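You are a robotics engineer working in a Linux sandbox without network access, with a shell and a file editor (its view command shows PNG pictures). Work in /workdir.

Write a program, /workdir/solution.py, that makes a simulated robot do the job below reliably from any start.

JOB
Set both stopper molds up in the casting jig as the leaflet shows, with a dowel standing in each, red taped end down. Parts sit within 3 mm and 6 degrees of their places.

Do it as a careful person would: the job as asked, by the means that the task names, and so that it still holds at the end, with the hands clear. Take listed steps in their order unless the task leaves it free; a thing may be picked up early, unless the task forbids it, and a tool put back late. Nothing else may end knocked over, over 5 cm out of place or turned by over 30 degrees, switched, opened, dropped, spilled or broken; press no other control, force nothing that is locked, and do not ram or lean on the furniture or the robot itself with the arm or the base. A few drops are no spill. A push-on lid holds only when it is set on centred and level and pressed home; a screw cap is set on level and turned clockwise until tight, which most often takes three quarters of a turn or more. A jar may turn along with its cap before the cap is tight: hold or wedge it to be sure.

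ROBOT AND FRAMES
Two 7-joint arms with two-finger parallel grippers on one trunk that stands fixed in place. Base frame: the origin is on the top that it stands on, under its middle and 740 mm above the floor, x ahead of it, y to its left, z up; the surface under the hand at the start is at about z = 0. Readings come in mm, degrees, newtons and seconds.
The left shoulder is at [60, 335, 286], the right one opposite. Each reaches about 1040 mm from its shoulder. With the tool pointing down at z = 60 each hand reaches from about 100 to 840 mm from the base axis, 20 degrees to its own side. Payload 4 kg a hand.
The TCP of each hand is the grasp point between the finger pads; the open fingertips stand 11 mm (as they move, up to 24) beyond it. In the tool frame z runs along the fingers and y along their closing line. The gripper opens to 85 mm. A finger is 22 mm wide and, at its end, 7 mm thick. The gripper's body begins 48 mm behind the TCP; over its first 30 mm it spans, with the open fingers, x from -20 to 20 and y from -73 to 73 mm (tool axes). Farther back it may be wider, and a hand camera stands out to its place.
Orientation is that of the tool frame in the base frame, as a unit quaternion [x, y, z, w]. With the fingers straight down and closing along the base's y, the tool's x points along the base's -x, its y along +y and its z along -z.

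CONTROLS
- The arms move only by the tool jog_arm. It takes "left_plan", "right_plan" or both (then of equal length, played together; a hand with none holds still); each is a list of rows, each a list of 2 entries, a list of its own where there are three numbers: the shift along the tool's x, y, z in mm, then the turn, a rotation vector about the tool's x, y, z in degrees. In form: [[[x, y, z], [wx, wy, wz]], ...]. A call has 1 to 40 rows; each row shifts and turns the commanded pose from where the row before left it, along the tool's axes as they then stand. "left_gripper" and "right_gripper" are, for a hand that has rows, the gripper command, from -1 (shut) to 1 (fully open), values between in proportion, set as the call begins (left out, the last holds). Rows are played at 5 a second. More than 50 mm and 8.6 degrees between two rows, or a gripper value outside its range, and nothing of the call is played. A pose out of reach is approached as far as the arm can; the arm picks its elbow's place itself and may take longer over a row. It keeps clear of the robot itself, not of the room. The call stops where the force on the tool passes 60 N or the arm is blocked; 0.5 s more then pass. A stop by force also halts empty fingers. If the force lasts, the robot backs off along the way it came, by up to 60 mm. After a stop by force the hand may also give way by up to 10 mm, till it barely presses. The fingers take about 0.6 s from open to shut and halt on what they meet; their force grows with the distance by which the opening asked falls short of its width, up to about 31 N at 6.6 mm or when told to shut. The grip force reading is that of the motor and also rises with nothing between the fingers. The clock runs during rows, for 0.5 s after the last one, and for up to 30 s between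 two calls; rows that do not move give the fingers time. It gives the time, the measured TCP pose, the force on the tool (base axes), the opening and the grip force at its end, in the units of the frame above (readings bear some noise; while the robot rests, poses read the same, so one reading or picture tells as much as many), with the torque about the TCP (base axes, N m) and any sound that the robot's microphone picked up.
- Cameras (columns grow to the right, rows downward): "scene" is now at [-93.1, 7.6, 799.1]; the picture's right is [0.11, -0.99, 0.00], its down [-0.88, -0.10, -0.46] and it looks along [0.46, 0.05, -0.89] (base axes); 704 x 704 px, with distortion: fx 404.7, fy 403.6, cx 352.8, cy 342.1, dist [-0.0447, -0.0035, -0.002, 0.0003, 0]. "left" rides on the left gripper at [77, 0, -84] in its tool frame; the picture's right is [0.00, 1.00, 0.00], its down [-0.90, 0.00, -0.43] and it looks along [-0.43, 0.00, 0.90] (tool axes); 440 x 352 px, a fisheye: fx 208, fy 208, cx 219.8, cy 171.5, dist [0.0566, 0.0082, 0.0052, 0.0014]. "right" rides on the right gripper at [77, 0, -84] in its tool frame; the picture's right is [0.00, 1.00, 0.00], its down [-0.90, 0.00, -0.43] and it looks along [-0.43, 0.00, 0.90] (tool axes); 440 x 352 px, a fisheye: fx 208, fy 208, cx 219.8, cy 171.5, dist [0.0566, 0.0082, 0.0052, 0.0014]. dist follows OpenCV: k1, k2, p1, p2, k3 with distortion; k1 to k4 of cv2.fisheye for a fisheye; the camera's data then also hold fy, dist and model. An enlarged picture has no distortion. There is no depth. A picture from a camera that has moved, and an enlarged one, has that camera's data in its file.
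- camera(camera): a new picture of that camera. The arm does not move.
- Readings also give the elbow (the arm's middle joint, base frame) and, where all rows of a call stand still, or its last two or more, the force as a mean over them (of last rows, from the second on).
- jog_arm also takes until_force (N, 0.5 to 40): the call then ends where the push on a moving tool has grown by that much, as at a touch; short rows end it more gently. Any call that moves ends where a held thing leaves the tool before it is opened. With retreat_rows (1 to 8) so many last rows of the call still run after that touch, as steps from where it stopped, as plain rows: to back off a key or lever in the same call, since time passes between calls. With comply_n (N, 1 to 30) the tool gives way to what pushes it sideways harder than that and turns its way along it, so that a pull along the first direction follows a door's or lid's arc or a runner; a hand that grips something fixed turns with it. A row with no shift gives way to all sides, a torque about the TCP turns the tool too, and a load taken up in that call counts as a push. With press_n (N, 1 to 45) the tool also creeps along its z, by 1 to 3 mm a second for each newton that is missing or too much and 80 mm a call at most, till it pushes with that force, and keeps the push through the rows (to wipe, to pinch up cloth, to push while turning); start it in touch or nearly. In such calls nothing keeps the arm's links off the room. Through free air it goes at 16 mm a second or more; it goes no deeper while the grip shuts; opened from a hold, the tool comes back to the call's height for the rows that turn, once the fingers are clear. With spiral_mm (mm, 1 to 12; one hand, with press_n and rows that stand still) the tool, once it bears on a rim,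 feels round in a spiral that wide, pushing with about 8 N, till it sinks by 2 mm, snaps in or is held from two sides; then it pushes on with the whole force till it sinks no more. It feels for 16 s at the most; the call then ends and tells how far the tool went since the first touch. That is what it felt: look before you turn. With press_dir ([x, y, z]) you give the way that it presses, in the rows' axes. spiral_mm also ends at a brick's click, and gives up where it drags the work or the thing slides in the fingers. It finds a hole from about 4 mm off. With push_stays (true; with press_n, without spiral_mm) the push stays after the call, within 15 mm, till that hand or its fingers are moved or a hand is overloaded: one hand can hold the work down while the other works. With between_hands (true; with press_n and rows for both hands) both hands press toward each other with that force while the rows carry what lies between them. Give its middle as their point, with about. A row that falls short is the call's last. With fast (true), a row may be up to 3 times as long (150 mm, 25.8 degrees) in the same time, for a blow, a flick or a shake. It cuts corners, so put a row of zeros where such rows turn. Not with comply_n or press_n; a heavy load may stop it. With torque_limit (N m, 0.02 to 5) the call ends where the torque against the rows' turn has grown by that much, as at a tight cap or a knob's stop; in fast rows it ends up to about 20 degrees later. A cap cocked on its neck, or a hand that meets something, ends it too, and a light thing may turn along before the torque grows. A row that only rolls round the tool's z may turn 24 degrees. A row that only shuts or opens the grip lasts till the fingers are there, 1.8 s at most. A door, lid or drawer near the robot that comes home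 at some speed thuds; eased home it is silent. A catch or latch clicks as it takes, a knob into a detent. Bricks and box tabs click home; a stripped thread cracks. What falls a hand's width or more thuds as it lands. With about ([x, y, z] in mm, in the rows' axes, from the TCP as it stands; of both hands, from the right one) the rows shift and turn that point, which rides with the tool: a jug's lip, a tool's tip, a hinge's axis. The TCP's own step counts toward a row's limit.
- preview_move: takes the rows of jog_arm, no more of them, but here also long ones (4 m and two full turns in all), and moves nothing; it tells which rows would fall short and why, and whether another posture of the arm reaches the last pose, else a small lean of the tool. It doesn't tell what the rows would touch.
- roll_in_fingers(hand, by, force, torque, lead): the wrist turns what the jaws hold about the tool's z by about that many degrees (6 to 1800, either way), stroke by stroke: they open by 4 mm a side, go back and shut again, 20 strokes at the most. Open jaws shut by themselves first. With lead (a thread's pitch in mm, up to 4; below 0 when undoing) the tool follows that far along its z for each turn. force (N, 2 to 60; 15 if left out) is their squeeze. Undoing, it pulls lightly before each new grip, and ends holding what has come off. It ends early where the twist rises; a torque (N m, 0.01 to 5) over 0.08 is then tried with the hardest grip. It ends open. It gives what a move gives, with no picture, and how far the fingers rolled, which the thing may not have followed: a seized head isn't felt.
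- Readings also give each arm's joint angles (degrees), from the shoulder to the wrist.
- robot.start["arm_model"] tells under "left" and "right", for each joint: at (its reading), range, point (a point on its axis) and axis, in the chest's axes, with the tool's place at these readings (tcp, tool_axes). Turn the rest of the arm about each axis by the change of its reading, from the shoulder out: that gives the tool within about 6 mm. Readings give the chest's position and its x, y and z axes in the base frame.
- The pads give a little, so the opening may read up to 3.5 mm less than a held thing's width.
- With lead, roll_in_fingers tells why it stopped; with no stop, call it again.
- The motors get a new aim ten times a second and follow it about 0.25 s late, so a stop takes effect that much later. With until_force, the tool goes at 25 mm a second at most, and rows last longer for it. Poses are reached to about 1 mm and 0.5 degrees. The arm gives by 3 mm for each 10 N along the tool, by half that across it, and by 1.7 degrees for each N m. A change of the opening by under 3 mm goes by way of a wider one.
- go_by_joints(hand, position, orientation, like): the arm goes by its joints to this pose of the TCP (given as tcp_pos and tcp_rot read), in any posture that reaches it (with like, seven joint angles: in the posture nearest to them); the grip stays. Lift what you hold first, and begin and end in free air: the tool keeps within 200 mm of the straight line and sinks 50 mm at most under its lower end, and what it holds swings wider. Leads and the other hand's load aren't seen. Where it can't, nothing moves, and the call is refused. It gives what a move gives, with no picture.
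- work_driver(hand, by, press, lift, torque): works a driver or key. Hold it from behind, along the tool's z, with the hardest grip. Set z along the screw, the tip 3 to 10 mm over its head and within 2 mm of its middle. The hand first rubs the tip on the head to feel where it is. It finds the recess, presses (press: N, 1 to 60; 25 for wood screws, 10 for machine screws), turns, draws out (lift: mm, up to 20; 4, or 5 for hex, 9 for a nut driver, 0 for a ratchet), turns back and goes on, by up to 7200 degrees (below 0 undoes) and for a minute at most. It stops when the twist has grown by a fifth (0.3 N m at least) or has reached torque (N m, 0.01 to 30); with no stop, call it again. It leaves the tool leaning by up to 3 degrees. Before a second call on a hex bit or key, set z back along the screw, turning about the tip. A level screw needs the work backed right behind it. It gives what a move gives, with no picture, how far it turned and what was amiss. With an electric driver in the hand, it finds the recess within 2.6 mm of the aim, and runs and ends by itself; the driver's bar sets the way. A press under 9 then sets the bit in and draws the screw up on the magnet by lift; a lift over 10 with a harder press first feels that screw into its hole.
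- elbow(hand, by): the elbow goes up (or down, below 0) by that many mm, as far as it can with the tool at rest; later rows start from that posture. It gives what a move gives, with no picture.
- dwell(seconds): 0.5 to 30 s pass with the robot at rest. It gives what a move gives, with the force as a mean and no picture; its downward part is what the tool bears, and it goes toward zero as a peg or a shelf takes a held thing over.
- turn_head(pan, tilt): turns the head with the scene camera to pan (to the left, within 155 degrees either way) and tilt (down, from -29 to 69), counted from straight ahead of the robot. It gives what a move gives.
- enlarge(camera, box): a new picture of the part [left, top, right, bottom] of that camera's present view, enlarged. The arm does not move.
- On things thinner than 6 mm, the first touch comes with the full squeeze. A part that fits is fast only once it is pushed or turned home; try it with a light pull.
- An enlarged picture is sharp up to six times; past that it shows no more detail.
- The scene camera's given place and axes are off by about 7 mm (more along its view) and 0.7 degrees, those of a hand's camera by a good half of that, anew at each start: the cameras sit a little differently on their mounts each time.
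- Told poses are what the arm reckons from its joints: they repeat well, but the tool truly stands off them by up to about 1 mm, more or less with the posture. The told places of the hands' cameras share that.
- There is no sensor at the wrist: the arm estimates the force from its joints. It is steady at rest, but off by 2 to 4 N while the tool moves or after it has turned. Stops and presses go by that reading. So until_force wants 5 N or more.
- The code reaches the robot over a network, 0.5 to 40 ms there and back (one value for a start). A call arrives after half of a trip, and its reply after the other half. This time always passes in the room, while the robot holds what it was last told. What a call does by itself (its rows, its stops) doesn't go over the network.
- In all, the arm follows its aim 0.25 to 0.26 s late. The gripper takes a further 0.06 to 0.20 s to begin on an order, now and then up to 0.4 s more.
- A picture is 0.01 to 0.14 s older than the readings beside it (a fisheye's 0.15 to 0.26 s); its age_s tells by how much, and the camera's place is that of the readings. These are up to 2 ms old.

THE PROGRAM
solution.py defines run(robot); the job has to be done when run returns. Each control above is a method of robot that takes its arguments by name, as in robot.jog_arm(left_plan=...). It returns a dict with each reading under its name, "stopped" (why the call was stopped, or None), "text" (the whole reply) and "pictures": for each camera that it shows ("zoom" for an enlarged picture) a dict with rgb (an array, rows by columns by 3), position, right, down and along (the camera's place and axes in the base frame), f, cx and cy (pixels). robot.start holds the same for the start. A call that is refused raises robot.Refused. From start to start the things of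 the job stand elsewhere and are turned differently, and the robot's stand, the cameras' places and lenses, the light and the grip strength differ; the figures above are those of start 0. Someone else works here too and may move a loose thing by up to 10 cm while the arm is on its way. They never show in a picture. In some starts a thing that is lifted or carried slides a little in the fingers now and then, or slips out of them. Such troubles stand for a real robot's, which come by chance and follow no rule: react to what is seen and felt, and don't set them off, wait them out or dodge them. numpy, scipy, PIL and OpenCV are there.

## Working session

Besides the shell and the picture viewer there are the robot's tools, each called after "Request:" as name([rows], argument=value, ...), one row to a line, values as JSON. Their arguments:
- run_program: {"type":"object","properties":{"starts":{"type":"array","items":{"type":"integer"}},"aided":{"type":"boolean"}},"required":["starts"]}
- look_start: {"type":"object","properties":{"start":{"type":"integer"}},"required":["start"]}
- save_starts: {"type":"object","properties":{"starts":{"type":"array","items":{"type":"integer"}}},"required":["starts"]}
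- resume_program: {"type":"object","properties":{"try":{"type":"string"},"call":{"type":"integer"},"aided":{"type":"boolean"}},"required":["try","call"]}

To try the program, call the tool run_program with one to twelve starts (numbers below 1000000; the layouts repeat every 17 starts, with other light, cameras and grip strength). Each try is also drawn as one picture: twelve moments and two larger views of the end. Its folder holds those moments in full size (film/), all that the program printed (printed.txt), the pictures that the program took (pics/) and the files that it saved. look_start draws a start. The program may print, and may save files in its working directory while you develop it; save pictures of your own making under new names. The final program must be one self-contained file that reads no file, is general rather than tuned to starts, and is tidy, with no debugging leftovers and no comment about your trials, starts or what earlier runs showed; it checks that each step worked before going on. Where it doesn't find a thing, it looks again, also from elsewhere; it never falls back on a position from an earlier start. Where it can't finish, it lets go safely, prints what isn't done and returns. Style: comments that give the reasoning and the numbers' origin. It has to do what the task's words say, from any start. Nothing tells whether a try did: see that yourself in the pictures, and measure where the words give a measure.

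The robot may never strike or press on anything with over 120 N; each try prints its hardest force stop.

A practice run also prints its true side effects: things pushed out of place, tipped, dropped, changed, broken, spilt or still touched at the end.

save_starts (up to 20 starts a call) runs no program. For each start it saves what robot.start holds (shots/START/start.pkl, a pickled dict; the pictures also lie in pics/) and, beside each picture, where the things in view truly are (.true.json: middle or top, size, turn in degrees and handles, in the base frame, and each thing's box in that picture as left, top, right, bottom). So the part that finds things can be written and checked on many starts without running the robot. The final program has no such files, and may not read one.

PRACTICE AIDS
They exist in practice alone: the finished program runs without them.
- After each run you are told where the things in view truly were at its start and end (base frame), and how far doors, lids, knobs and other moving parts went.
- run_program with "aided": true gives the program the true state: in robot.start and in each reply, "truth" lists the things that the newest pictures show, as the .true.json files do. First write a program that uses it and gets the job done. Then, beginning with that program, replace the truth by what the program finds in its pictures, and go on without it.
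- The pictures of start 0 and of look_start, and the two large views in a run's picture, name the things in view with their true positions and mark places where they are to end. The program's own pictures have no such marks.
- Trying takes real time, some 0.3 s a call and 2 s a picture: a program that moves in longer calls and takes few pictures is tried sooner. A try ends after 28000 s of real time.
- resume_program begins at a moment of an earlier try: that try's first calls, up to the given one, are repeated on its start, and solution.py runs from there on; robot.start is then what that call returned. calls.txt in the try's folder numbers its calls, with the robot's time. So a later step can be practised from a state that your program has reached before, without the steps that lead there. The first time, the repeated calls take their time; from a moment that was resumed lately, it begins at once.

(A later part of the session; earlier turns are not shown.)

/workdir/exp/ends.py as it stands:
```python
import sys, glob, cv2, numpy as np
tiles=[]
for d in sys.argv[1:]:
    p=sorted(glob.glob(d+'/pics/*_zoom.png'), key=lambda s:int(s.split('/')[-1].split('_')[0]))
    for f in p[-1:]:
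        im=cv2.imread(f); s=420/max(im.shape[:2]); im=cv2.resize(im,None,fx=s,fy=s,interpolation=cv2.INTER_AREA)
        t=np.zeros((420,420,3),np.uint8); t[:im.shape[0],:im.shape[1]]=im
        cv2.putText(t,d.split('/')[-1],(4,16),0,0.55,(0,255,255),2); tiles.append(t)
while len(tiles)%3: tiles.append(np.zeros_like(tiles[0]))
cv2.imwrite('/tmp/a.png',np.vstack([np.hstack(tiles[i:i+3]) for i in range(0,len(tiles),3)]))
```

View /tmp/a.png

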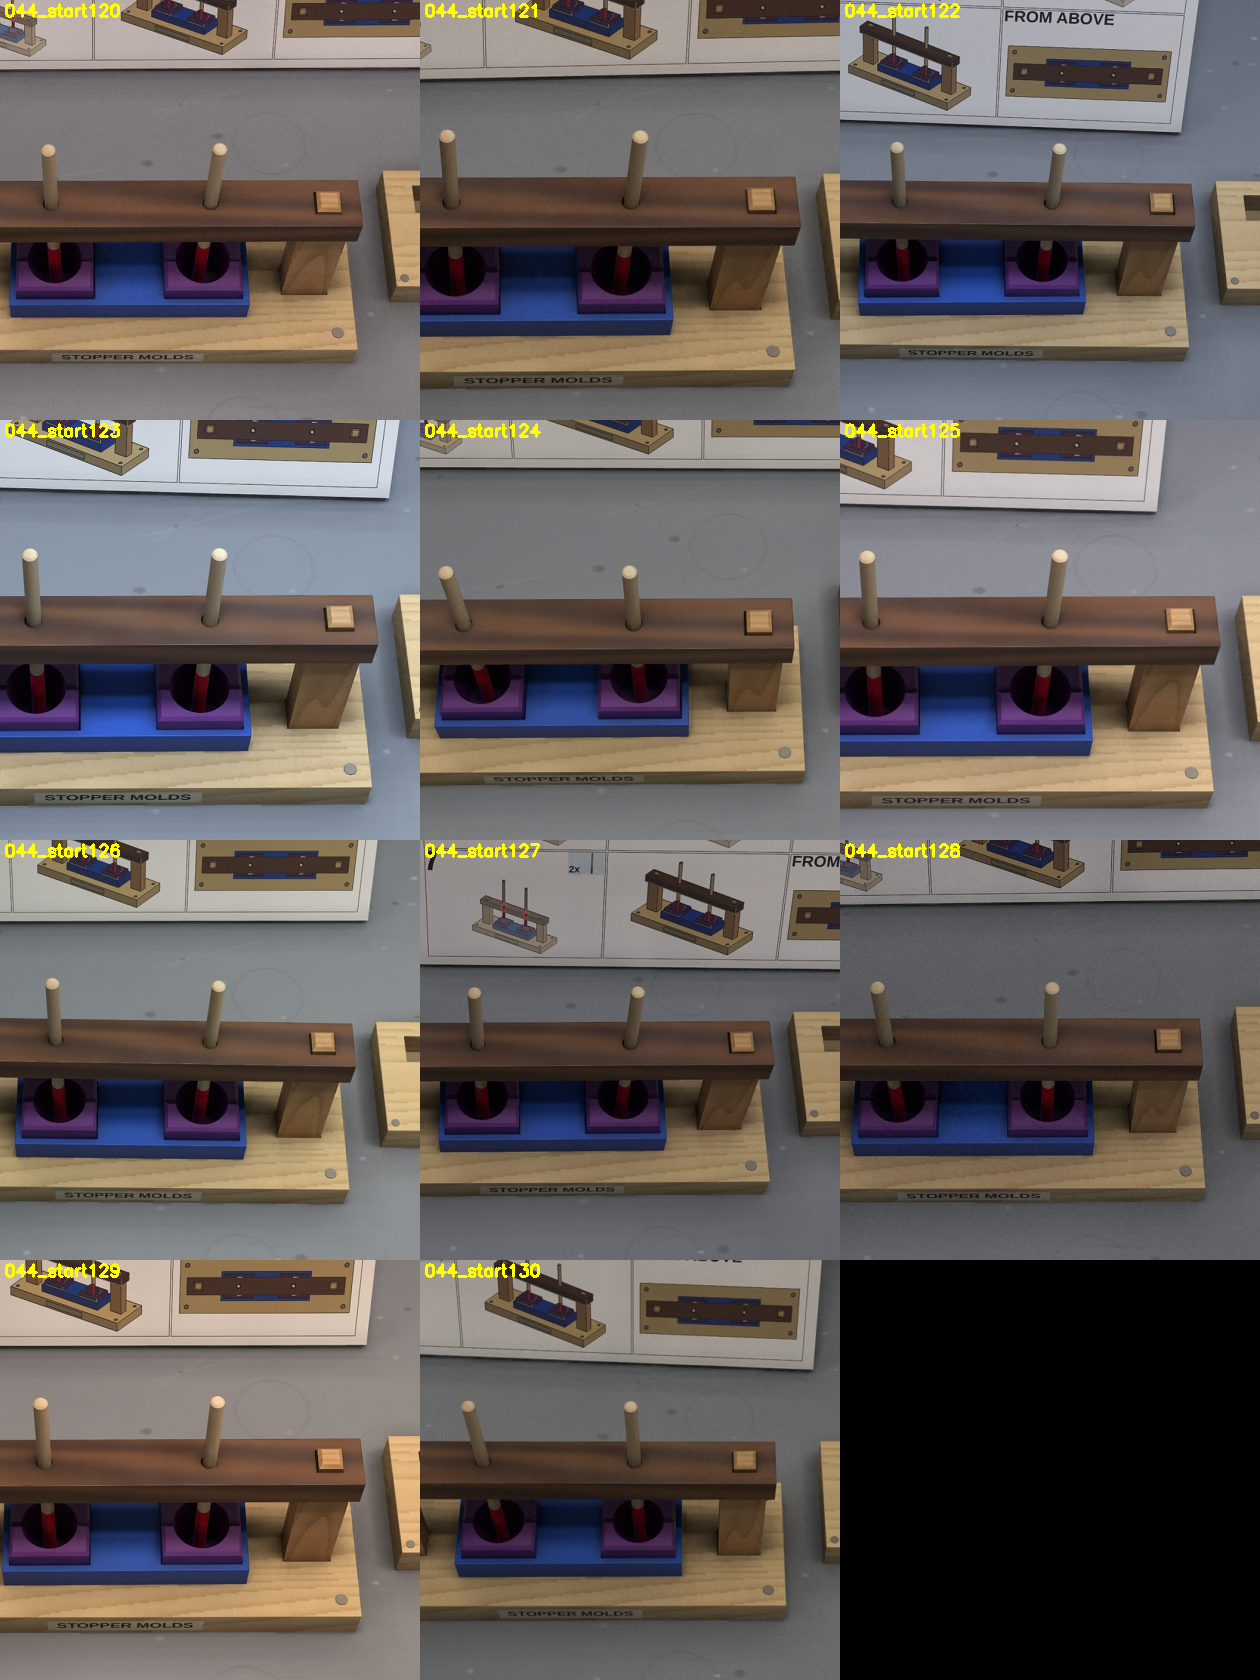

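View /workdir/runs/044_start123/film.png

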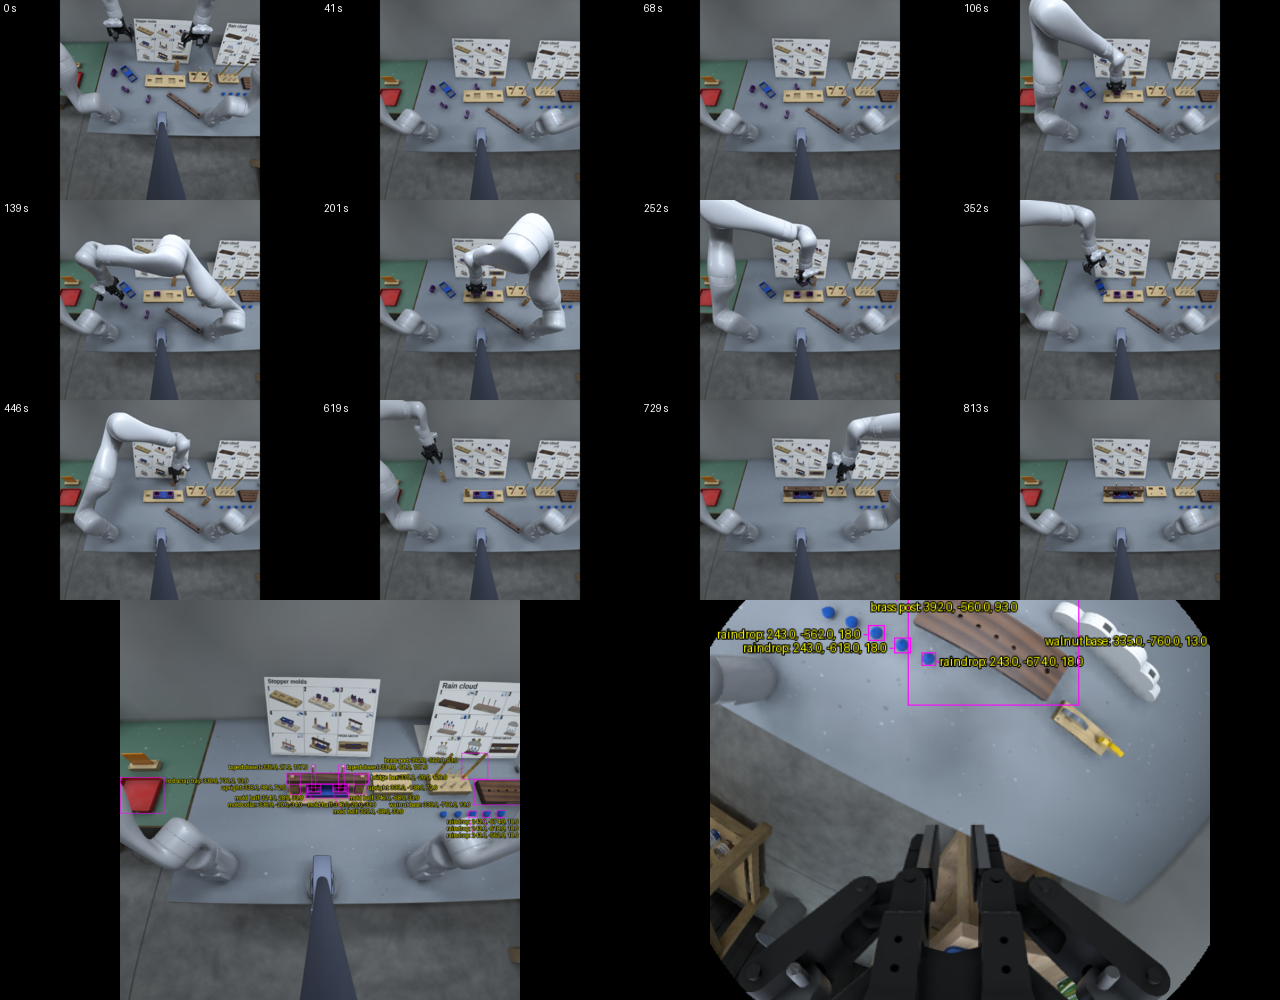

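Request:
run_program(starts=[1009,7321,24680,55501,130777,246813,391457,500003,618033,772211,864200,999331])

```text
start 1009: the program ran to its end; ended at 795 s after 516 calls; force stops 0; side effects: none; picture: runs/045_start1009/film.png
truly, at the start (base frame, mm): mold half middle [211.0, 139.0, 23.0], turned -6.0 degrees; mold half middle [94.0, 208.0, 23.0], turned 26.0 degrees; mold half middle [444.0, 68.0, 23.0], turned -74.0 degrees; mold half middle [302.0, 183.0, 23.0], turned -118.0 degrees; mold collar middle [424.0, 264.0, 10.0], turned -64.0 degrees; upright middle [240.0, -297.0, 62.0], turned 99.0 degrees; taped dowel middle [350.0, -235.0, 89.0], turned -90.0 degrees; upright middle [530.0, -275.0, 62.0], turned -41.0 degrees; taped dowel middle [350.0, -315.0, 89.0], turned -90.0 degrees; bridge bar middle [168.0, -45.0, 10.0], turned -124.0 degrees; leaflet middle [603.0, 51.0, 133.0], turned -92.0 degrees; brass post middle [392.0, -440.0, 93.0], turned -90.0 degrees; long stem middle [392.0, -480.0, 55.0], turned -90.0 degrees; short stem middle [348.0, -460.0, 35.0], turned -90.0 degrees; long stem middle [392.0, -520.0, 55.0], turned -90.0 degrees; short stem middle [348.0, -500.0, 35.0], turned -90.0 degrees
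truly, at the end (base frame, mm): mold half middle [324.0, 28.0, 33.0], turned -90.0 degrees; mold half middle [346.0, 28.0, 33.0], turned 90.0 degrees; mold half middle [324.0, -68.0, 33.0], turned -90.0 degrees; mold half middle [346.0, -68.0, 33.0], turned 90.0 degrees; mold collar middle [335.0, -20.0, 34.0], turned 90.0 degrees; upright middle [335.0, -138.0, 72.0], turned -90.0 degrees; taped dowel middle [335.0, -68.0, 107.0], turned 7.0 degrees; upright middle [335.0, 98.0, 72.0], turned 90.0 degrees; taped dowel middle [334.0, 28.0, 107.0], turned -90.0 degrees; bridge bar middle [335.0, -20.0, 120.0], turned 90.0 degrees; raindrop middle [243.0, -674.0, 18.0], turned -90.0 degrees; walnut base middle [335.0, -760.0, 13.0], turned -90.0 degrees; raindrop middle [243.0, -618.0, 18.0], turned -90.0 degrees; lantern roof middle [415.0, 980.0, 138.0], turned -90.0 degrees; red scrap tray middle [330.0, 730.0, 13.0], turned -90.0 degrees; thumb nut middle [467.0, 928.0, 131.0], turned -90.0 degrees
left dowel: the part left the fingers
All ten parts are seen at their places.

start 7321: the program ran to its end; ended at 698 s after 440 calls; force stops 0; side effects: none; picture: runs/045_start7321/film.png
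truly, at the start (base frame, mm): mold half middle [347.0, 368.0, 23.0], turned -58.0 degrees; mold half middle [459.0, 123.0, 23.0], turned 3.0 degrees; mold half middle [451.0, 449.0, 23.0], turned -88.0 degrees; mold half middle [450.0, 346.0, 23.0], turned -98.0 degrees; mold collar middle [186.0, 338.0, 10.0], turned 96.0 degrees; upright middle [423.0, 32.0, 62.0], turned -36.0 degrees; taped dowel middle [350.0, -135.0, 89.0], turned -90.0 degrees; upright middle [222.0, -135.0, 62.0], turned -6.0 degrees; taped dowel middle [350.0, -215.0, 89.0], turned -90.0 degrees; bridge bar middle [212.0, 34.0, 10.0], turned 85.0 degrees; amber pane middle [470.0, 845.0, 52.0], turned -90.0 degrees; leaflet middle [607.0, 105.0, 133.0], turned -93.0 degrees; brass post middle [392.0, -340.0, 93.0], turned -90.0 degrees; red scrap tray middle [330.0, 830.0, 13.0], turned -90.0 degrees; short stem middle [348.0, -360.0, 35.0], turned -90.0 degrees; long stem middle [392.0, -380.0, 55.0], turned -90.0 degrees
truly, at the end (base frame, mm): mold half middle [346.0, 32.0, 33.0], turned 90.0 degrees; mold half middle [346.0, 128.0, 33.0], turned 90.0 degrees; mold half middle [324.0, 128.0, 33.0], turned -90.0 degrees; mold half middle [324.0, 32.0, 33.0], turned -90.0 degrees; mold collar middle [335.0, 80.0, 34.0], turned 90.0 degrees; upright middle [335.0, 198.0, 72.0], turned 90.0 degrees; taped dowel middle [334.0, 128.0, 107.0], turned -89.0 degrees; upright middle [335.0, -38.0, 72.0], turned 90.0 degrees; taped dowel middle [335.0, 32.0, 107.0], turned -90.0 degrees; bridge bar middle [335.0, 80.0, 120.0], turned -90.0 degrees; red scrap tray middle [330.0, 830.0, 13.0], turned -90.0 degrees; walnut base middle [335.0, -660.0, 13.0], turned -90.0 degrees; raindrop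 middle [243.0, -574.0, 18.0], turned -90.0 degrees
collar: the part is not where the hand expected it
collar: the part is not where the hand expected it
All ten parts are seen at their places.

start 24680: the program ran to its end; ended at 605 s after 388 calls; force stops 0; side effects: none; picture: runs/045_start24680/film.png
truly, at the start (base frame, mm): mold half middle [234.0, 111.0, 23.0], turned -148.0 degrees; mold half middle [258.0, 226.0, 23.0], turned 145.0 degrees; mold half middle [373.0, 339.0, 23.0], turned -150.0 degrees; mold half middle [240.0, 330.0, 23.0], turned -88.0 degrees; mold collar middle [391.0, 193.0, 10.0], turned 113.0 degrees; upright middle [238.0, -88.0, 62.0], turned -21.0 degrees; taped dowel middle [350.0, -235.0, 89.0], turned -90.0 degrees; upright middle [485.0, -292.0, 62.0], turned 159.0 degrees; taped dowel middle [350.0, -315.0, 89.0], turned -90.0 degrees; bridge bar middle [109.0, -75.0, 10.0], turned 88.0 degrees; leaflet middle [603.0, -14.0, 133.0], turned -97.0 degrees; brass post middle [392.0, -440.0, 93.0], turned -90.0 degrees; long stem middle [392.0, -480.0, 55.0], turned -90.0 degrees; short stem middle [348.0, -460.0, 35.0], turned -90.0 degrees; long stem middle [392.0, -520.0, 55.0], turned -90.0 degrees; short stem middle [348.0, -500.0, 35.0], turned -90.0 degrees
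truly, at the end (base frame, mm): mold half middle [346.0, -68.0, 33.0], turned 90.0 degrees; mold half middle [324.0, -68.0, 33.0], turned -90.0 degrees; mold half middle [324.0, 28.0, 33.0], turned -90.0 degrees; mold half middle [346.0, 28.0, 33.0], turned 90.0 degrees; mold collar middle [335.0, -19.0, 34.0], turned -90.0 degrees; upright middle [335.0, 98.0, 72.0], turned 90.0 degrees; taped dowel middle [334.0, 29.0, 107.0], turned -90.0 degrees; upright middle [335.0, -138.0, 72.0], turned -90.0 degrees; taped dowel middle [334.0, -68.0, 107.0], turned -90.0 degrees; bridge bar middle [334.0, -20.0, 120.0], turned -90.0 degrees; raindrop middle [243.0, -674.0, 18.0], turned -90.0 degrees; walnut base middle [335.0, -760.0, 13.0], turned -90.0 degrees; raindrop middle [243.0, -618.0, 18.0], turned -90.0 degrees; red scrap tray middle [330.0, 730.0, 13.0], turned -90.0 degrees; thumb nut middle [467.0, 928.0, 131.0], turned -90.0 degrees; brass post middle [392.0, -560.0, 93.0], turned -90.0 degrees
All ten parts are seen at their places.

start 55501: the program ran to its end; ended at 687 s after 461 calls; force stops 0; side effects: none; picture: runs/045_start55501/film.png
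truly, at the start (base frame, mm): mold half middle [234.0, 111.0, 23.0], turned -148.0 degrees; mold half middle [258.0, 226.0, 23.0], turned 145.0 degrees; mold half middle [373.0, 339.0, 23.0], turned -150.0 degrees; mold half middle [240.0, 330.0, 23.0], turned -88.0 degrees; mold collar middle [391.0, 193.0, 10.0], turned 113.0 degrees; upright middle [238.0, -88.0, 62.0], turned -21.0 degrees; taped dowel middle [350.0, -235.0, 89.0], turned -90.0 degrees; upright middle [485.0, -292.0, 62.0], turned 159.0 degrees; taped dowel middle [350.0, -315.0, 89.0], turned -90.0 degrees; bridge bar middle [109.0, -75.0, 10.0], turned 88.0 degrees; leaflet middle [603.0, -14.0, 133.0], turned -97.0 degrees; brass post middle [392.0, -440.0, 93.0], turned -90.0 degrees; long stem middle [392.0, -480.0, 55.0], turned -90.0 degrees; short stem middle [348.0, -460.0, 35.0], turned -90.0 degrees; long stem middle [392.0, -520.0, 55.0], turned -90.0 degrees; short stem middle [348.0, -500.0, 35.0], turned -90.0 degrees
truly, at the end (base frame, mm): mold half middle [346.0, -68.0, 33.0], turned 90.0 degrees; mold half middle [324.0, -68.0, 33.0], turned -90.0 degrees; mold half middle [324.0, 28.0, 33.0], turned -90.0 degrees; mold half middle [346.0, 28.0, 33.0], turned 90.0 degrees; mold collar middle [335.0, -21.0, 34.0], turned -90.0 degrees; upright middle [335.0, 98.0, 72.0], turned 90.0 degrees; taped dowel middle [334.0, 28.0, 107.0], turned -134.0 degrees; upright middle [335.0, -138.0, 72.0], turned -90.0 degrees; taped dowel middle [334.0, -68.0, 107.0], turned -90.0 degrees; bridge bar middle [334.0, -20.0, 120.0], turned -90.0 degrees; raindrop middle [243.0, -674.0, 18.0], turned -90.0 degrees; walnut base middle [335.0, -760.0, 13.0], turned -90.0 degrees; raindrop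 middle [243.0, -618.0, 18.0], turned -90.0 degrees; lantern roof middle [415.0, 980.0, 138.0], turned -90.0 degrees; red scrap tray middle [330.0, 730.0, 13.0], turned -90.0 degrees; thumb nut middle [467.0, 928.0, 131.0], turned -90.0 degrees
right front mold half: the part has slid so that the fingers would be in the way
All ten parts are seen at their places.

start 130777: the program ran to its end; ended at 591 s after 400 calls; force stops 0; side effects: none; picture: runs/045_start130777/film.png
truly, at the start (base frame, mm): mold half middle [234.0, 111.0, 23.0], turned -148.0 degrees; mold half middle [258.0, 226.0, 23.0], turned 145.0 degrees; mold half middle [373.0, 339.0, 23.0], turned -150.0 degrees; mold half middle [240.0, 330.0, 23.0], turned -88.0 degrees; mold collar middle [391.0, 193.0, 10.0], turned 113.0 degrees; upright middle [238.0, -88.0, 62.0], turned -21.0 degrees; taped dowel middle [350.0, -235.0, 89.0], turned -90.0 degrees; upright middle [485.0, -292.0, 62.0], turned 159.0 degrees; taped dowel middle [350.0, -315.0, 89.0], turned -90.0 degrees; bridge bar middle [109.0, -75.0, 10.0], turned 88.0 degrees; leaflet middle [603.0, -14.0, 133.0], turned -97.0 degrees; brass post middle [392.0, -440.0, 93.0], turned -90.0 degrees; long stem middle [392.0, -480.0, 55.0], turned -90.0 degrees; short stem middle [348.0, -460.0, 35.0], turned -90.0 degrees
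truly, at the end (base frame, mm): mold half middle [346.0, -68.0, 33.0], turned 90.0 degrees; mold half middle [324.0, -68.0, 33.0], turned -90.0 degrees; mold half middle [324.0, 28.0, 33.0], turned -90.0 degrees; mold half middle [346.0, 28.0, 33.0], turned 90.0 degrees; mold collar middle [335.0, -20.0, 34.0], turned -90.0 degrees; upright middle [335.0, 98.0, 72.0], turned 90.0 degrees; taped dowel middle [336.0, 28.0, 107.0], turned -90.0 degrees; upright middle [335.0, -138.0, 72.0], turned -90.0 degrees; taped dowel middle [335.0, -68.0, 107.0], turned -89.0 degrees; bridge bar middle [335.0, -20.0, 120.0], turned -90.0 degrees; raindrop middle [243.0, -674.0, 18.0], turned -90.0 degrees; walnut base middle [335.0, -760.0, 13.0], turned -90.0 degrees; raindrop middle [243.0, -618.0, 18.0], turned -90.0 degrees; lantern roof middle [415.0, 980.0, 138.0], turned -90.0 degrees; red scrap tray middle [330.0, 730.0, 13.0], turned -90.0 degrees; thumb nut middle [467.0, 928.0, 131.0], turned -90.0 degrees
All ten parts are seen at their places.

start 246813: the program ran to its end; ended at 891 s after 566 calls; force stops 0; side effects: none; picture: runs/045_start246813/film.png
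truly, at the start (base frame, mm): mold half middle [212.0, 200.0, 23.0], turned 21.0 degrees; mold half middle [174.0, 111.0, 23.0], turned -85.0 degrees; mold half middle [454.0, 160.0, 23.0], turned 83.0 degrees; mold half middle [398.0, 111.0, 23.0], turned 94.0 degrees; mold collar middle [424.0, 334.0, 10.0], turned -110.0 degrees; upright middle [229.0, -181.0, 62.0], turned 23.0 degrees; taped dowel middle [350.0, -235.0, 89.0], turned -90.0 degrees; upright middle [478.0, -302.0, 62.0], turned 32.0 degrees; taped dowel middle [350.0, -315.0, 89.0], turned -90.0 degrees; bridge bar middle [151.0, -138.0, 10.0], turned 102.0 degrees; leaflet middle [620.0, 4.0, 133.0], turned -89.0 degrees; brass post middle [392.0, -440.0, 93.0], turned -90.0 degrees; long stem middle [392.0, -480.0, 55.0], turned -90.0 degrees; short stem middle [348.0, -460.0, 35.0], turned -90.0 degrees; short stem middle [348.0, -500.0, 35.0], turned -90.0 degrees; long stem middle [392.0, -520.0, 55.0], turned -90.0 degrees
truly, at the end (base frame, mm): mold half middle [346.0, -68.0, 33.0], turned 89.0 degrees; mold half middle [324.0, -68.0, 33.0], turned -90.0 degrees; mold half middle [324.0, 28.0, 33.0], turned -90.0 degrees; mold half middle [346.0, 28.0, 33.0], turned 90.0 degrees; mold collar middle [335.0, -20.0, 34.0], turned 89.0 degrees; upright middle [335.0, 98.0, 72.0], turned -90.0 degrees; taped dowel middle [335.0, 28.0, 107.0], turned -90.0 degrees; upright middle [335.0, -138.0, 72.0], turned -90.0 degrees; taped dowel middle [335.0, -68.0, 107.0], turned -90.0 degrees; bridge bar middle [335.0, -19.0, 120.0], turned -90.0 degrees; raindrop middle [243.0, -674.0, 18.0], turned -90.0 degrees; walnut base middle [335.0, -760.0, 13.0], turned -90.0 degrees; lantern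 roof middle [415.0, 980.0, 138.0], turned -90.0 degrees; raindrop middle [243.0, -618.0, 18.0], turned -90.0 degrees; red scrap tray middle [330.0, 730.0, 13.0], turned -90.0 degrees; thumb nut middle [467.0, 928.0, 131.0], turned -90.0 degrees
right rear mold half: the part left the fingers
All ten parts are seen at their places.

start 391457: the program ran to its end; ended at 673 s after 422 calls; force stops 0; side effects: none; picture: runs/045_start391457/film.png
truly, at the start (base frame, mm): mold half middle [87.0, 37.0, 23.0], turned -32.0 degrees; mold half middle [111.0, 133.0, 23.0], turned -160.0 degrees; mold half middle [93.0, 230.0, 23.0], turned -48.0 degrees; mold half middle [104.0, -67.0, 23.0], turned 103.0 degrees; mold collar middle [549.0, 154.0, 10.0], turned -95.0 degrees; upright middle [244.0, -431.0, 62.0], turned 106.0 degrees; taped dowel middle [350.0, -335.0, 89.0], turned -90.0 degrees; upright middle [399.0, -282.0, 62.0], turned 142.0 degrees; taped dowel middle [350.0, -415.0, 89.0], turned -90.0 degrees; bridge bar middle [224.0, -168.0, 10.0], turned -87.0 degrees; leaflet middle [551.0, -181.0, 133.0], turned -90.0 degrees; brass post middle [392.0, -540.0, 93.0], turned -90.0 degrees; short stem middle [348.0, -560.0, 35.0], turned -90.0 degrees; long stem middle [392.0, -580.0, 55.0], turned -90.0 degrees; raindrop middle [243.0, -550.0, 18.0], turned -90.0 degrees; short stem middle [348.0, -600.0, 35.0], turned -90.0 degrees
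truly, at the end (base frame, mm): mold half middle [346.0, -168.0, 33.0], turned 90.0 degrees; mold half middle [324.0, -72.0, 33.0], turned -90.0 degrees; mold half middle [346.0, -72.0, 33.0], turned 90.0 degrees; mold half middle [324.0, -168.0, 33.0], turned -90.0 degrees; mold collar middle [335.0, -120.0, 34.0], turned 90.0 degrees; upright middle [335.0, -238.0, 72.0], turned -91.0 degrees; taped dowel middle [335.0, -168.0, 107.0], turned -90.0 degrees; upright middle [335.0, -2.0, 72.0], turned -90.0 degrees; taped dowel middle [335.0, -72.0, 107.0], turned -89.0 degrees; bridge bar middle [335.0, -120.0, 120.0], turned 90.0 degrees; lantern roof middle [415.0, 880.0, 138.0], turned -90.0 degrees; raindrop middle [243.0, -774.0, 18.0], turned -90.0 degrees; raindrop middle [243.0, -718.0, 18.0], turned -90.0 degrees; lantern frame middle [415.0, 880.0, 107.0], turned -90.0 degrees; brass post middle [392.0, -660.0, 93.0], turned -90.0 degrees; thumb nut middle [467.0, 828.0, 131.0], turned -90.0 degrees
right rear mold half: the part is not where the hand expected it
All ten parts are seen at their places.

start 500003: the program ran to its end; ended at 605 s after 406 calls; force stops 0; side effects: none; picture: runs/045_start500003/film.png
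truly, at the start (base frame, mm): mold half middle [118.0, 254.0, 23.0], turned -140.0 degrees; mold half middle [421.0, -116.0, 23.0], turned 118.0 degrees; mold half middle [167.0, 180.0, 23.0], turned 8.0 degrees; mold half middle [330.0, 278.0, 23.0], turned 166.0 degrees; mold collar middle [575.0, 314.0, 10.0], turned 11.0 degrees; upright middle [169.0, -59.0, 62.0], turned -1.0 degrees; taped dowel middle [350.0, -235.0, 89.0], turned -90.0 degrees; upright middle [274.0, -392.0, 62.0], turned 148.0 degrees; taped dowel middle [350.0, -315.0, 89.0], turned -90.0 degrees; bridge bar middle [241.0, -32.0, 10.0], turned -90.0 degrees; leaflet middle [607.0, 34.0, 133.0], turned -86.0 degrees; brass post middle [392.0, -440.0, 93.0], turned -90.0 degrees; long stem middle [392.0, -480.0, 55.0], turned -90.0 degrees; short stem middle [348.0, -460.0, 35.0], turned -90.0 degrees; long stem middle [392.0, -520.0, 55.0], turned -90.0 degrees; short stem middle [348.0, -500.0, 35.0], turned -90.0 degrees
truly, at the end (base frame, mm): mold half middle [346.0, 28.0, 33.0], turned 90.0 degrees; mold half middle [346.0, -68.0, 33.0], turned 90.0 degrees; mold half middle [324.0, 28.0, 33.0], turned -90.0 degrees; mold half middle [324.0, -68.0, 33.0], turned -90.0 degrees; mold collar middle [334.0, -19.0, 34.0], turned 90.0 degrees; upright middle [335.0, 98.0, 72.0], turned 90.0 degrees; taped dowel middle [335.0, 28.0, 107.0], turned -90.0 degrees; upright middle [335.0, -138.0, 72.0], turned 90.0 degrees; taped dowel middle [335.0, -68.0, 107.0], turned -90.0 degrees; bridge bar middle [335.0, -20.0, 120.0], turned 90.0 degrees; raindrop middle [243.0, -674.0, 18.0], turned -90.0 degrees; walnut base middle [335.0, -760.0, 13.0], turned -90.0 degrees; raindrop middle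 [243.0, -618.0, 18.0], turned -90.0 degrees; lantern roof middle [415.0, 980.0, 138.0], turned -90.0 degrees; red scrap tray middle [330.0, 730.0, 13.0], turned -90.0 degrees; lantern frame middle [415.0, 980.0, 107.0], turned -90.0 degrees
All ten parts are seen at their places.

start 618033: the program ran to its end; ended at 641 s after 408 calls; force stops 0; side effects: none; picture: runs/045_start618033/film.png
truly, at the start (base frame, mm): mold half middle [87.0, 37.0, 23.0], turned -32.0 degrees; mold half middle [111.0, 133.0, 23.0], turned -160.0 degrees; mold half middle [93.0, 230.0, 23.0], turned -48.0 degrees; mold half middle [104.0, -67.0, 23.0], turned 103.0 degrees; mold collar middle [549.0, 154.0, 10.0], turned -95.0 degrees; upright middle [244.0, -431.0, 62.0], turned 106.0 degrees; taped dowel middle [350.0, -335.0, 89.0], turned -90.0 degrees; upright middle [399.0, -282.0, 62.0], turned 142.0 degrees; taped dowel middle [350.0, -415.0, 89.0], turned -90.0 degrees; bridge bar middle [224.0, -168.0, 10.0], turned -87.0 degrees; leaflet middle [551.0, -181.0, 133.0], turned -90.0 degrees; brass post middle [392.0, -540.0, 93.0], turned -90.0 degrees; short stem middle [348.0, -560.0, 35.0], turned -90.0 degrees; long stem middle [392.0, -620.0, 55.0], turned -90.0 degrees; brass post middle [392.0, -660.0, 93.0], turned -90.0 degrees; short stem middle [348.0, -600.0, 35.0], turned -90.0 degrees
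truly, at the end (base frame, mm): mold half middle [346.0, -168.0, 33.0], turned 90.0 degrees; mold half middle [324.0, -71.0, 33.0], turned -90.0 degrees; mold half middle [346.0, -71.0, 33.0], turned 90.0 degrees; mold half middle [324.0, -167.0, 33.0], turned -90.0 degrees; mold collar middle [334.0, -119.0, 34.0], turned 90.0 degrees; upright middle [335.0, -238.0, 72.0], turned -90.0 degrees; taped dowel middle [335.0, -167.0, 107.0], turned -90.0 degrees; upright middle [335.0, -2.0, 72.0], turned -90.0 degrees; taped dowel middle [335.0, -72.0, 107.0], turned -90.0 degrees; bridge bar middle [335.0, -119.0, 120.0], turned 90.0 degrees; raindrop middle [243.0, -774.0, 18.0], turned -90.0 degrees; lantern roof middle [415.0, 880.0, 138.0], turned -90.0 degrees; raindrop middle [243.0, -718.0, 18.0], turned -90.0 degrees; lantern frame middle [415.0, 880.0, 107.0], turned -90.0 degrees; brass post middle [392.0, -660.0, 93.0], turned -90.0 degrees; raindrop middle [243.0, -662.0, 18.0], turned -90.0 degrees
All ten parts are seen at their places.

start 772211: the program ran to its end; ended at 620 s after 421 calls; force stops 0; side effects: none; picture: runs/045_start772211/film.png
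truly, at the start (base frame, mm): mold half middle [242.0, 258.0, 23.0], turned 17.0 degrees; mold half middle [489.0, 331.0, 23.0], turned 32.0 degrees; mold half middle [257.0, 125.0, 23.0], turned -70.0 degrees; mold half middle [208.0, 405.0, 23.0], turned -31.0 degrees; mold collar middle [366.0, 270.0, 10.0], turned -113.0 degrees; upright middle [427.0, -16.0, 62.0], turned 91.0 degrees; taped dowel middle [350.0, -235.0, 89.0], turned -90.0 degrees; upright middle [480.0, -294.0, 62.0], turned -140.0 degrees; taped dowel middle [350.0, -315.0, 89.0], turned -90.0 degrees; bridge bar middle [165.0, -49.0, 10.0], turned 83.0 degrees; leaflet middle [581.0, 24.0, 133.0], turned -92.0 degrees; brass post middle [392.0, -440.0, 93.0], turned -90.0 degrees; long stem middle [392.0, -480.0, 55.0], turned -90.0 degrees; short stem middle [348.0, -460.0, 35.0], turned -90.0 degrees
truly, at the end (base frame, mm): mold half middle [324.0, -68.0, 33.0], turned -90.0 degrees; mold half middle [325.0, 28.0, 33.0], turned -90.0 degrees; mold half middle [346.0, -68.0, 33.0], turned 90.0 degrees; mold half middle [347.0, 28.0, 33.0], turned 90.0 degrees; mold collar middle [336.0, -21.0, 34.0], turned 90.0 degrees; upright middle [335.0, 98.0, 72.0], turned -90.0 degrees; taped dowel middle [335.0, 28.0, 107.0], turned -90.0 degrees; upright middle [335.0, -138.0, 72.0], turned 90.0 degrees; taped dowel middle [334.0, -68.0, 107.0], turned -89.0 degrees; bridge bar middle [335.0, -20.0, 120.0], turned -90.0 degrees; raindrop middle [243.0, -674.0, 18.0], turned -90.0 degrees; walnut base middle [335.0, -760.0, 13.0], turned -90.0 degrees; raindrop middle [243.0, -618.0, 18.0], turned -90.0 degrees; red scrap tray middle [330.0, 730.0, 13.0], turned -90.0 degrees; thumb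 nut middle [467.0, 928.0, 131.0], turned -90.0 degrees; lantern frame middle [415.0, 980.0, 107.0], turned -90.0 degrees
All ten parts are seen at their places.

start 864200: the program ran to its end; ended at 984 s after 591 calls; force stops 0; side effects: none; picture: runs/045_start864200/film.png
truly, at the start (base frame, mm): mold half middle [69.0, 185.0, 23.0], turned -75.0 degrees; mold half middle [100.0, 64.0, 23.0], turned 40.0 degrees; mold half middle [315.0, 205.0, 23.0], turned -95.0 degrees; mold half middle [167.0, 314.0, 23.0], turned 127.0 degrees; mold collar middle [442.0, 409.0, 10.0], turned 142.0 degrees; upright middle [410.0, -296.0, 62.0], turned -96.0 degrees; taped dowel middle [250.0, -135.0, 89.0], turned -90.0 degrees; upright middle [448.0, -217.0, 62.0], turned 112.0 degrees; taped dowel middle [250.0, -215.0, 89.0], turned -90.0 degrees; bridge bar middle [370.0, 61.0, 10.0], turned -89.0 degrees; leaflet middle [516.0, 57.0, 133.0], turned -91.0 degrees; brass post middle [292.0, -340.0, 93.0], turned -90.0 degrees; long stem middle [292.0, -380.0, 55.0], turned -90.0 degrees; short stem middle [248.0, -360.0, 35.0], turned -90.0 degrees; long stem middle [292.0, -420.0, 55.0], turned -90.0 degrees
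truly, at the end (base frame, mm): mold half middle [246.0, 32.0, 33.0], turned 90.0 degrees; mold half middle [246.0, 128.0, 33.0], turned 90.0 degrees; mold half middle [224.0, 128.0, 33.0], turned -90.0 degrees; mold half middle [224.0, 32.0, 33.0], turned -90.0 degrees; mold collar middle [235.0, 80.0, 34.0], turned -90.0 degrees; upright middle [235.0, -38.0, 72.0], turned 90.0 degrees; taped dowel middle [235.0, 129.0, 107.0], turned -91.0 degrees; upright middle [235.0, 198.0, 72.0], turned -90.0 degrees; taped dowel middle [235.0, 32.0, 107.0], turned -90.0 degrees; bridge bar middle [235.0, 81.0, 120.0], turned 90.0 degrees; red scrap tray middle [230.0, 830.0, 13.0], turned -90.0 degrees; walnut base middle [235.0, -660.0, 13.0], turned -90.0 degrees; amber pane middle [370.0, 845.0, 52.0], turned -90.0 degrees; raindrop middle [143.0, -574.0, 18.0], turned -90.0 degrees; lantern frame middle [315.0, 1080.0, 107.0], turned -90.0 degrees; amber pane middle [315.0, 1028.0, 56.0], turned 0.0 degrees
left rear mold half: the part left the fingers
All ten parts are seen at their places.

start 999331: the program ran to its end; ended at 1346 s after 950 calls; force stops 0; side effects: none; picture: runs/045_start999331/film.png
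truly, at the start (base frame, mm): mold half middle [242.0, 258.0, 23.0], turned 17.0 degrees; mold half middle [489.0, 331.0, 23.0], turned 32.0 degrees; mold half middle [257.0, 125.0, 23.0], turned -70.0 degrees; mold half middle [208.0, 405.0, 23.0], turned -31.0 degrees; mold collar middle [366.0, 270.0, 10.0], turned -113.0 degrees; upright middle [427.0, -16.0, 62.0], turned 91.0 degrees; taped dowel middle [350.0, -235.0, 89.0], turned -90.0 degrees; upright middle [480.0, -294.0, 62.0], turned -140.0 degrees; taped dowel middle [350.0, -315.0, 89.0], turned -90.0 degrees; bridge bar middle [165.0, -49.0, 10.0], turned 83.0 degrees; leaflet middle [581.0, 24.0, 133.0], turned -92.0 degrees; brass post middle [392.0, -440.0, 93.0], turned -90.0 degrees
truly, at the end (base frame, mm): mold half middle [324.0, -68.0, 33.0], turned -90.0 degrees; mold half middle [346.0, -68.0, 33.0], turned 90.0 degrees; mold half middle [346.0, 28.0, 33.0], turned 90.0 degrees; mold half middle [324.0, 28.0, 33.0], turned -90.0 degrees; mold collar middle [336.0, -21.0, 34.0], turned 90.0 degrees; upright middle [335.0, 98.0, 72.0], turned -90.0 degrees; taped dowel middle [335.0, 28.0, 107.0], turned -90.0 degrees; upright middle [335.0, -138.0, 72.0], turned 90.0 degrees; taped dowel middle [335.0, -68.0, 107.0], turned -89.0 degrees; bridge bar middle [335.0, -20.0, 120.0], turned -90.0 degrees; raindrop middle [243.0, -674.0, 18.0], turned -90.0 degrees; lantern roof middle [415.0, 980.0, 138.0], turned -90.0 degrees; walnut base middle [335.0, -760.0, 13.0], turned -90.0 degrees; raindrop middle [243.0, -618.0, 18.0], turned -90.0 degrees; red scrap tray middle [330.0, 730.0, 13.0], turned -90.0 degrees; thumb nut middle [467.0, 928.0, 131.0], turned -90.0 degrees
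left rear mold half: the part left the fingers
left front mold half: the part left the fingers
left front mold half: there is no clear way for the arm
left front mold half: the part is not where the hand expected it
left front mold half: there is no clear way for the arm
left front mold half: the part is not where the hand expected it
All ten parts are seen at their places.
```

```bash
cd /workdir && python exp/ends.py runs/045_start* && cmp solution.py final_candidate_043.py && cmp solution.py runs/045_start999331/solution.py && echo same; for k in "left the fingers" "has slid" "not where" "no clear way"; do echo "$k: $(cat runs/04[345]_start*/printed.txt | grep -c "$k") times in $(grep -l "$k" runs/04[345]_start*/printed.txt | wc -l) tries"; done; cat runs/04[345]_start*/printed.txt | sed 's/.*: //' | sort | uniq -c
```

```text
same
left the fingers: 14 times in 10 tries
has slid: 3 times in 3 tries
not where: 10 times in 7 tries
no clear way: 2 times in 1 tries
     29 All ten parts are seen at their places.
      3 the part has slid so that the fingers would be in the way
     10 the part is not where the hand expected it
     14 the part left the fingers
      2 there is no clear way for the arm
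```

View /tmp/a.png

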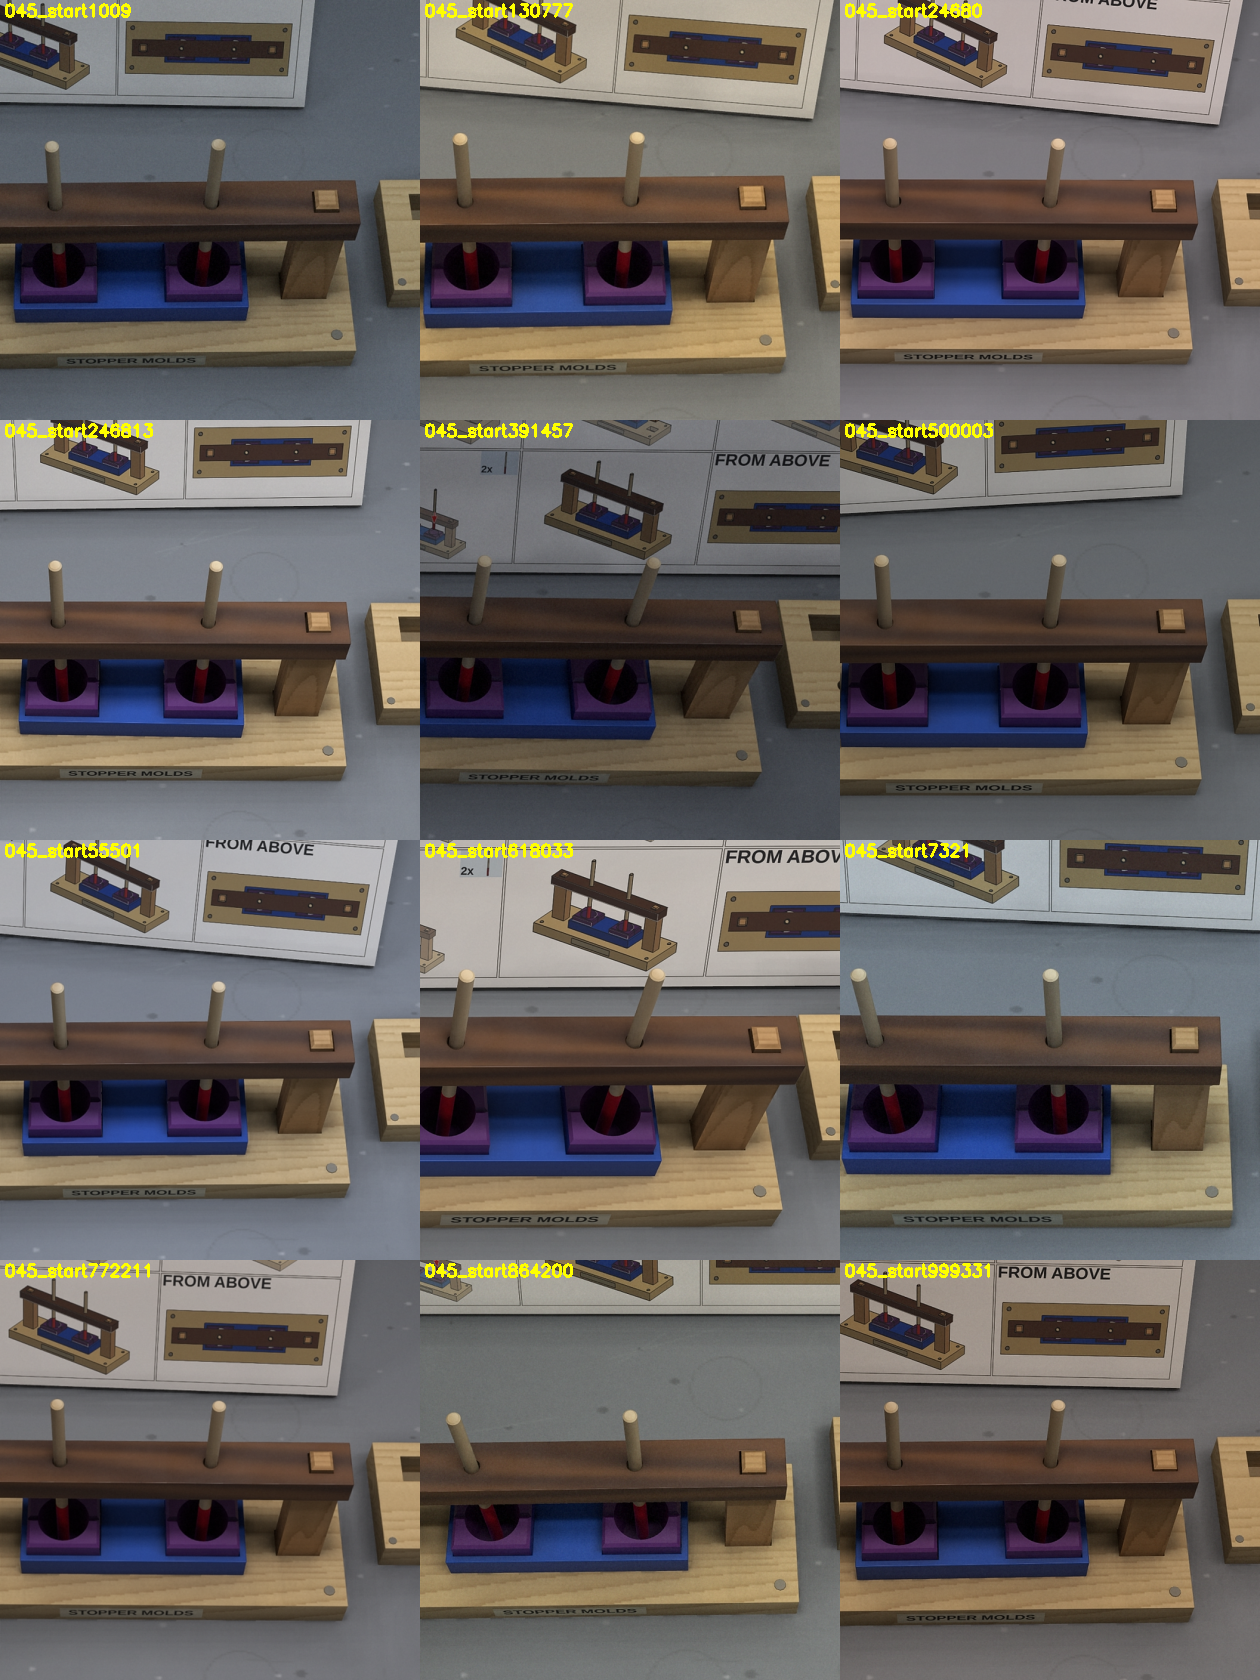

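View /workdir/runs/045_start999331/film.png

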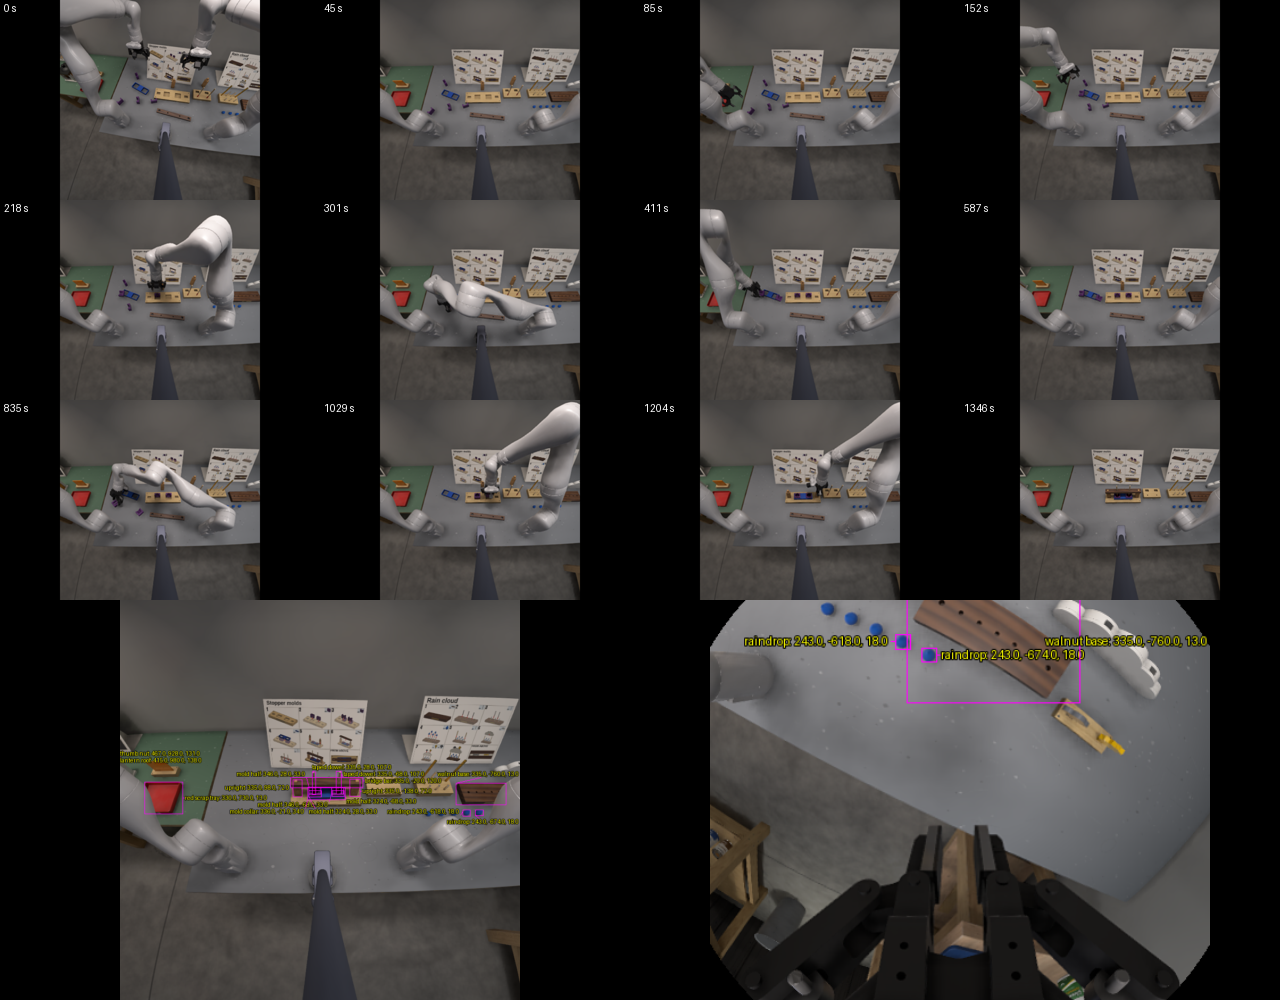

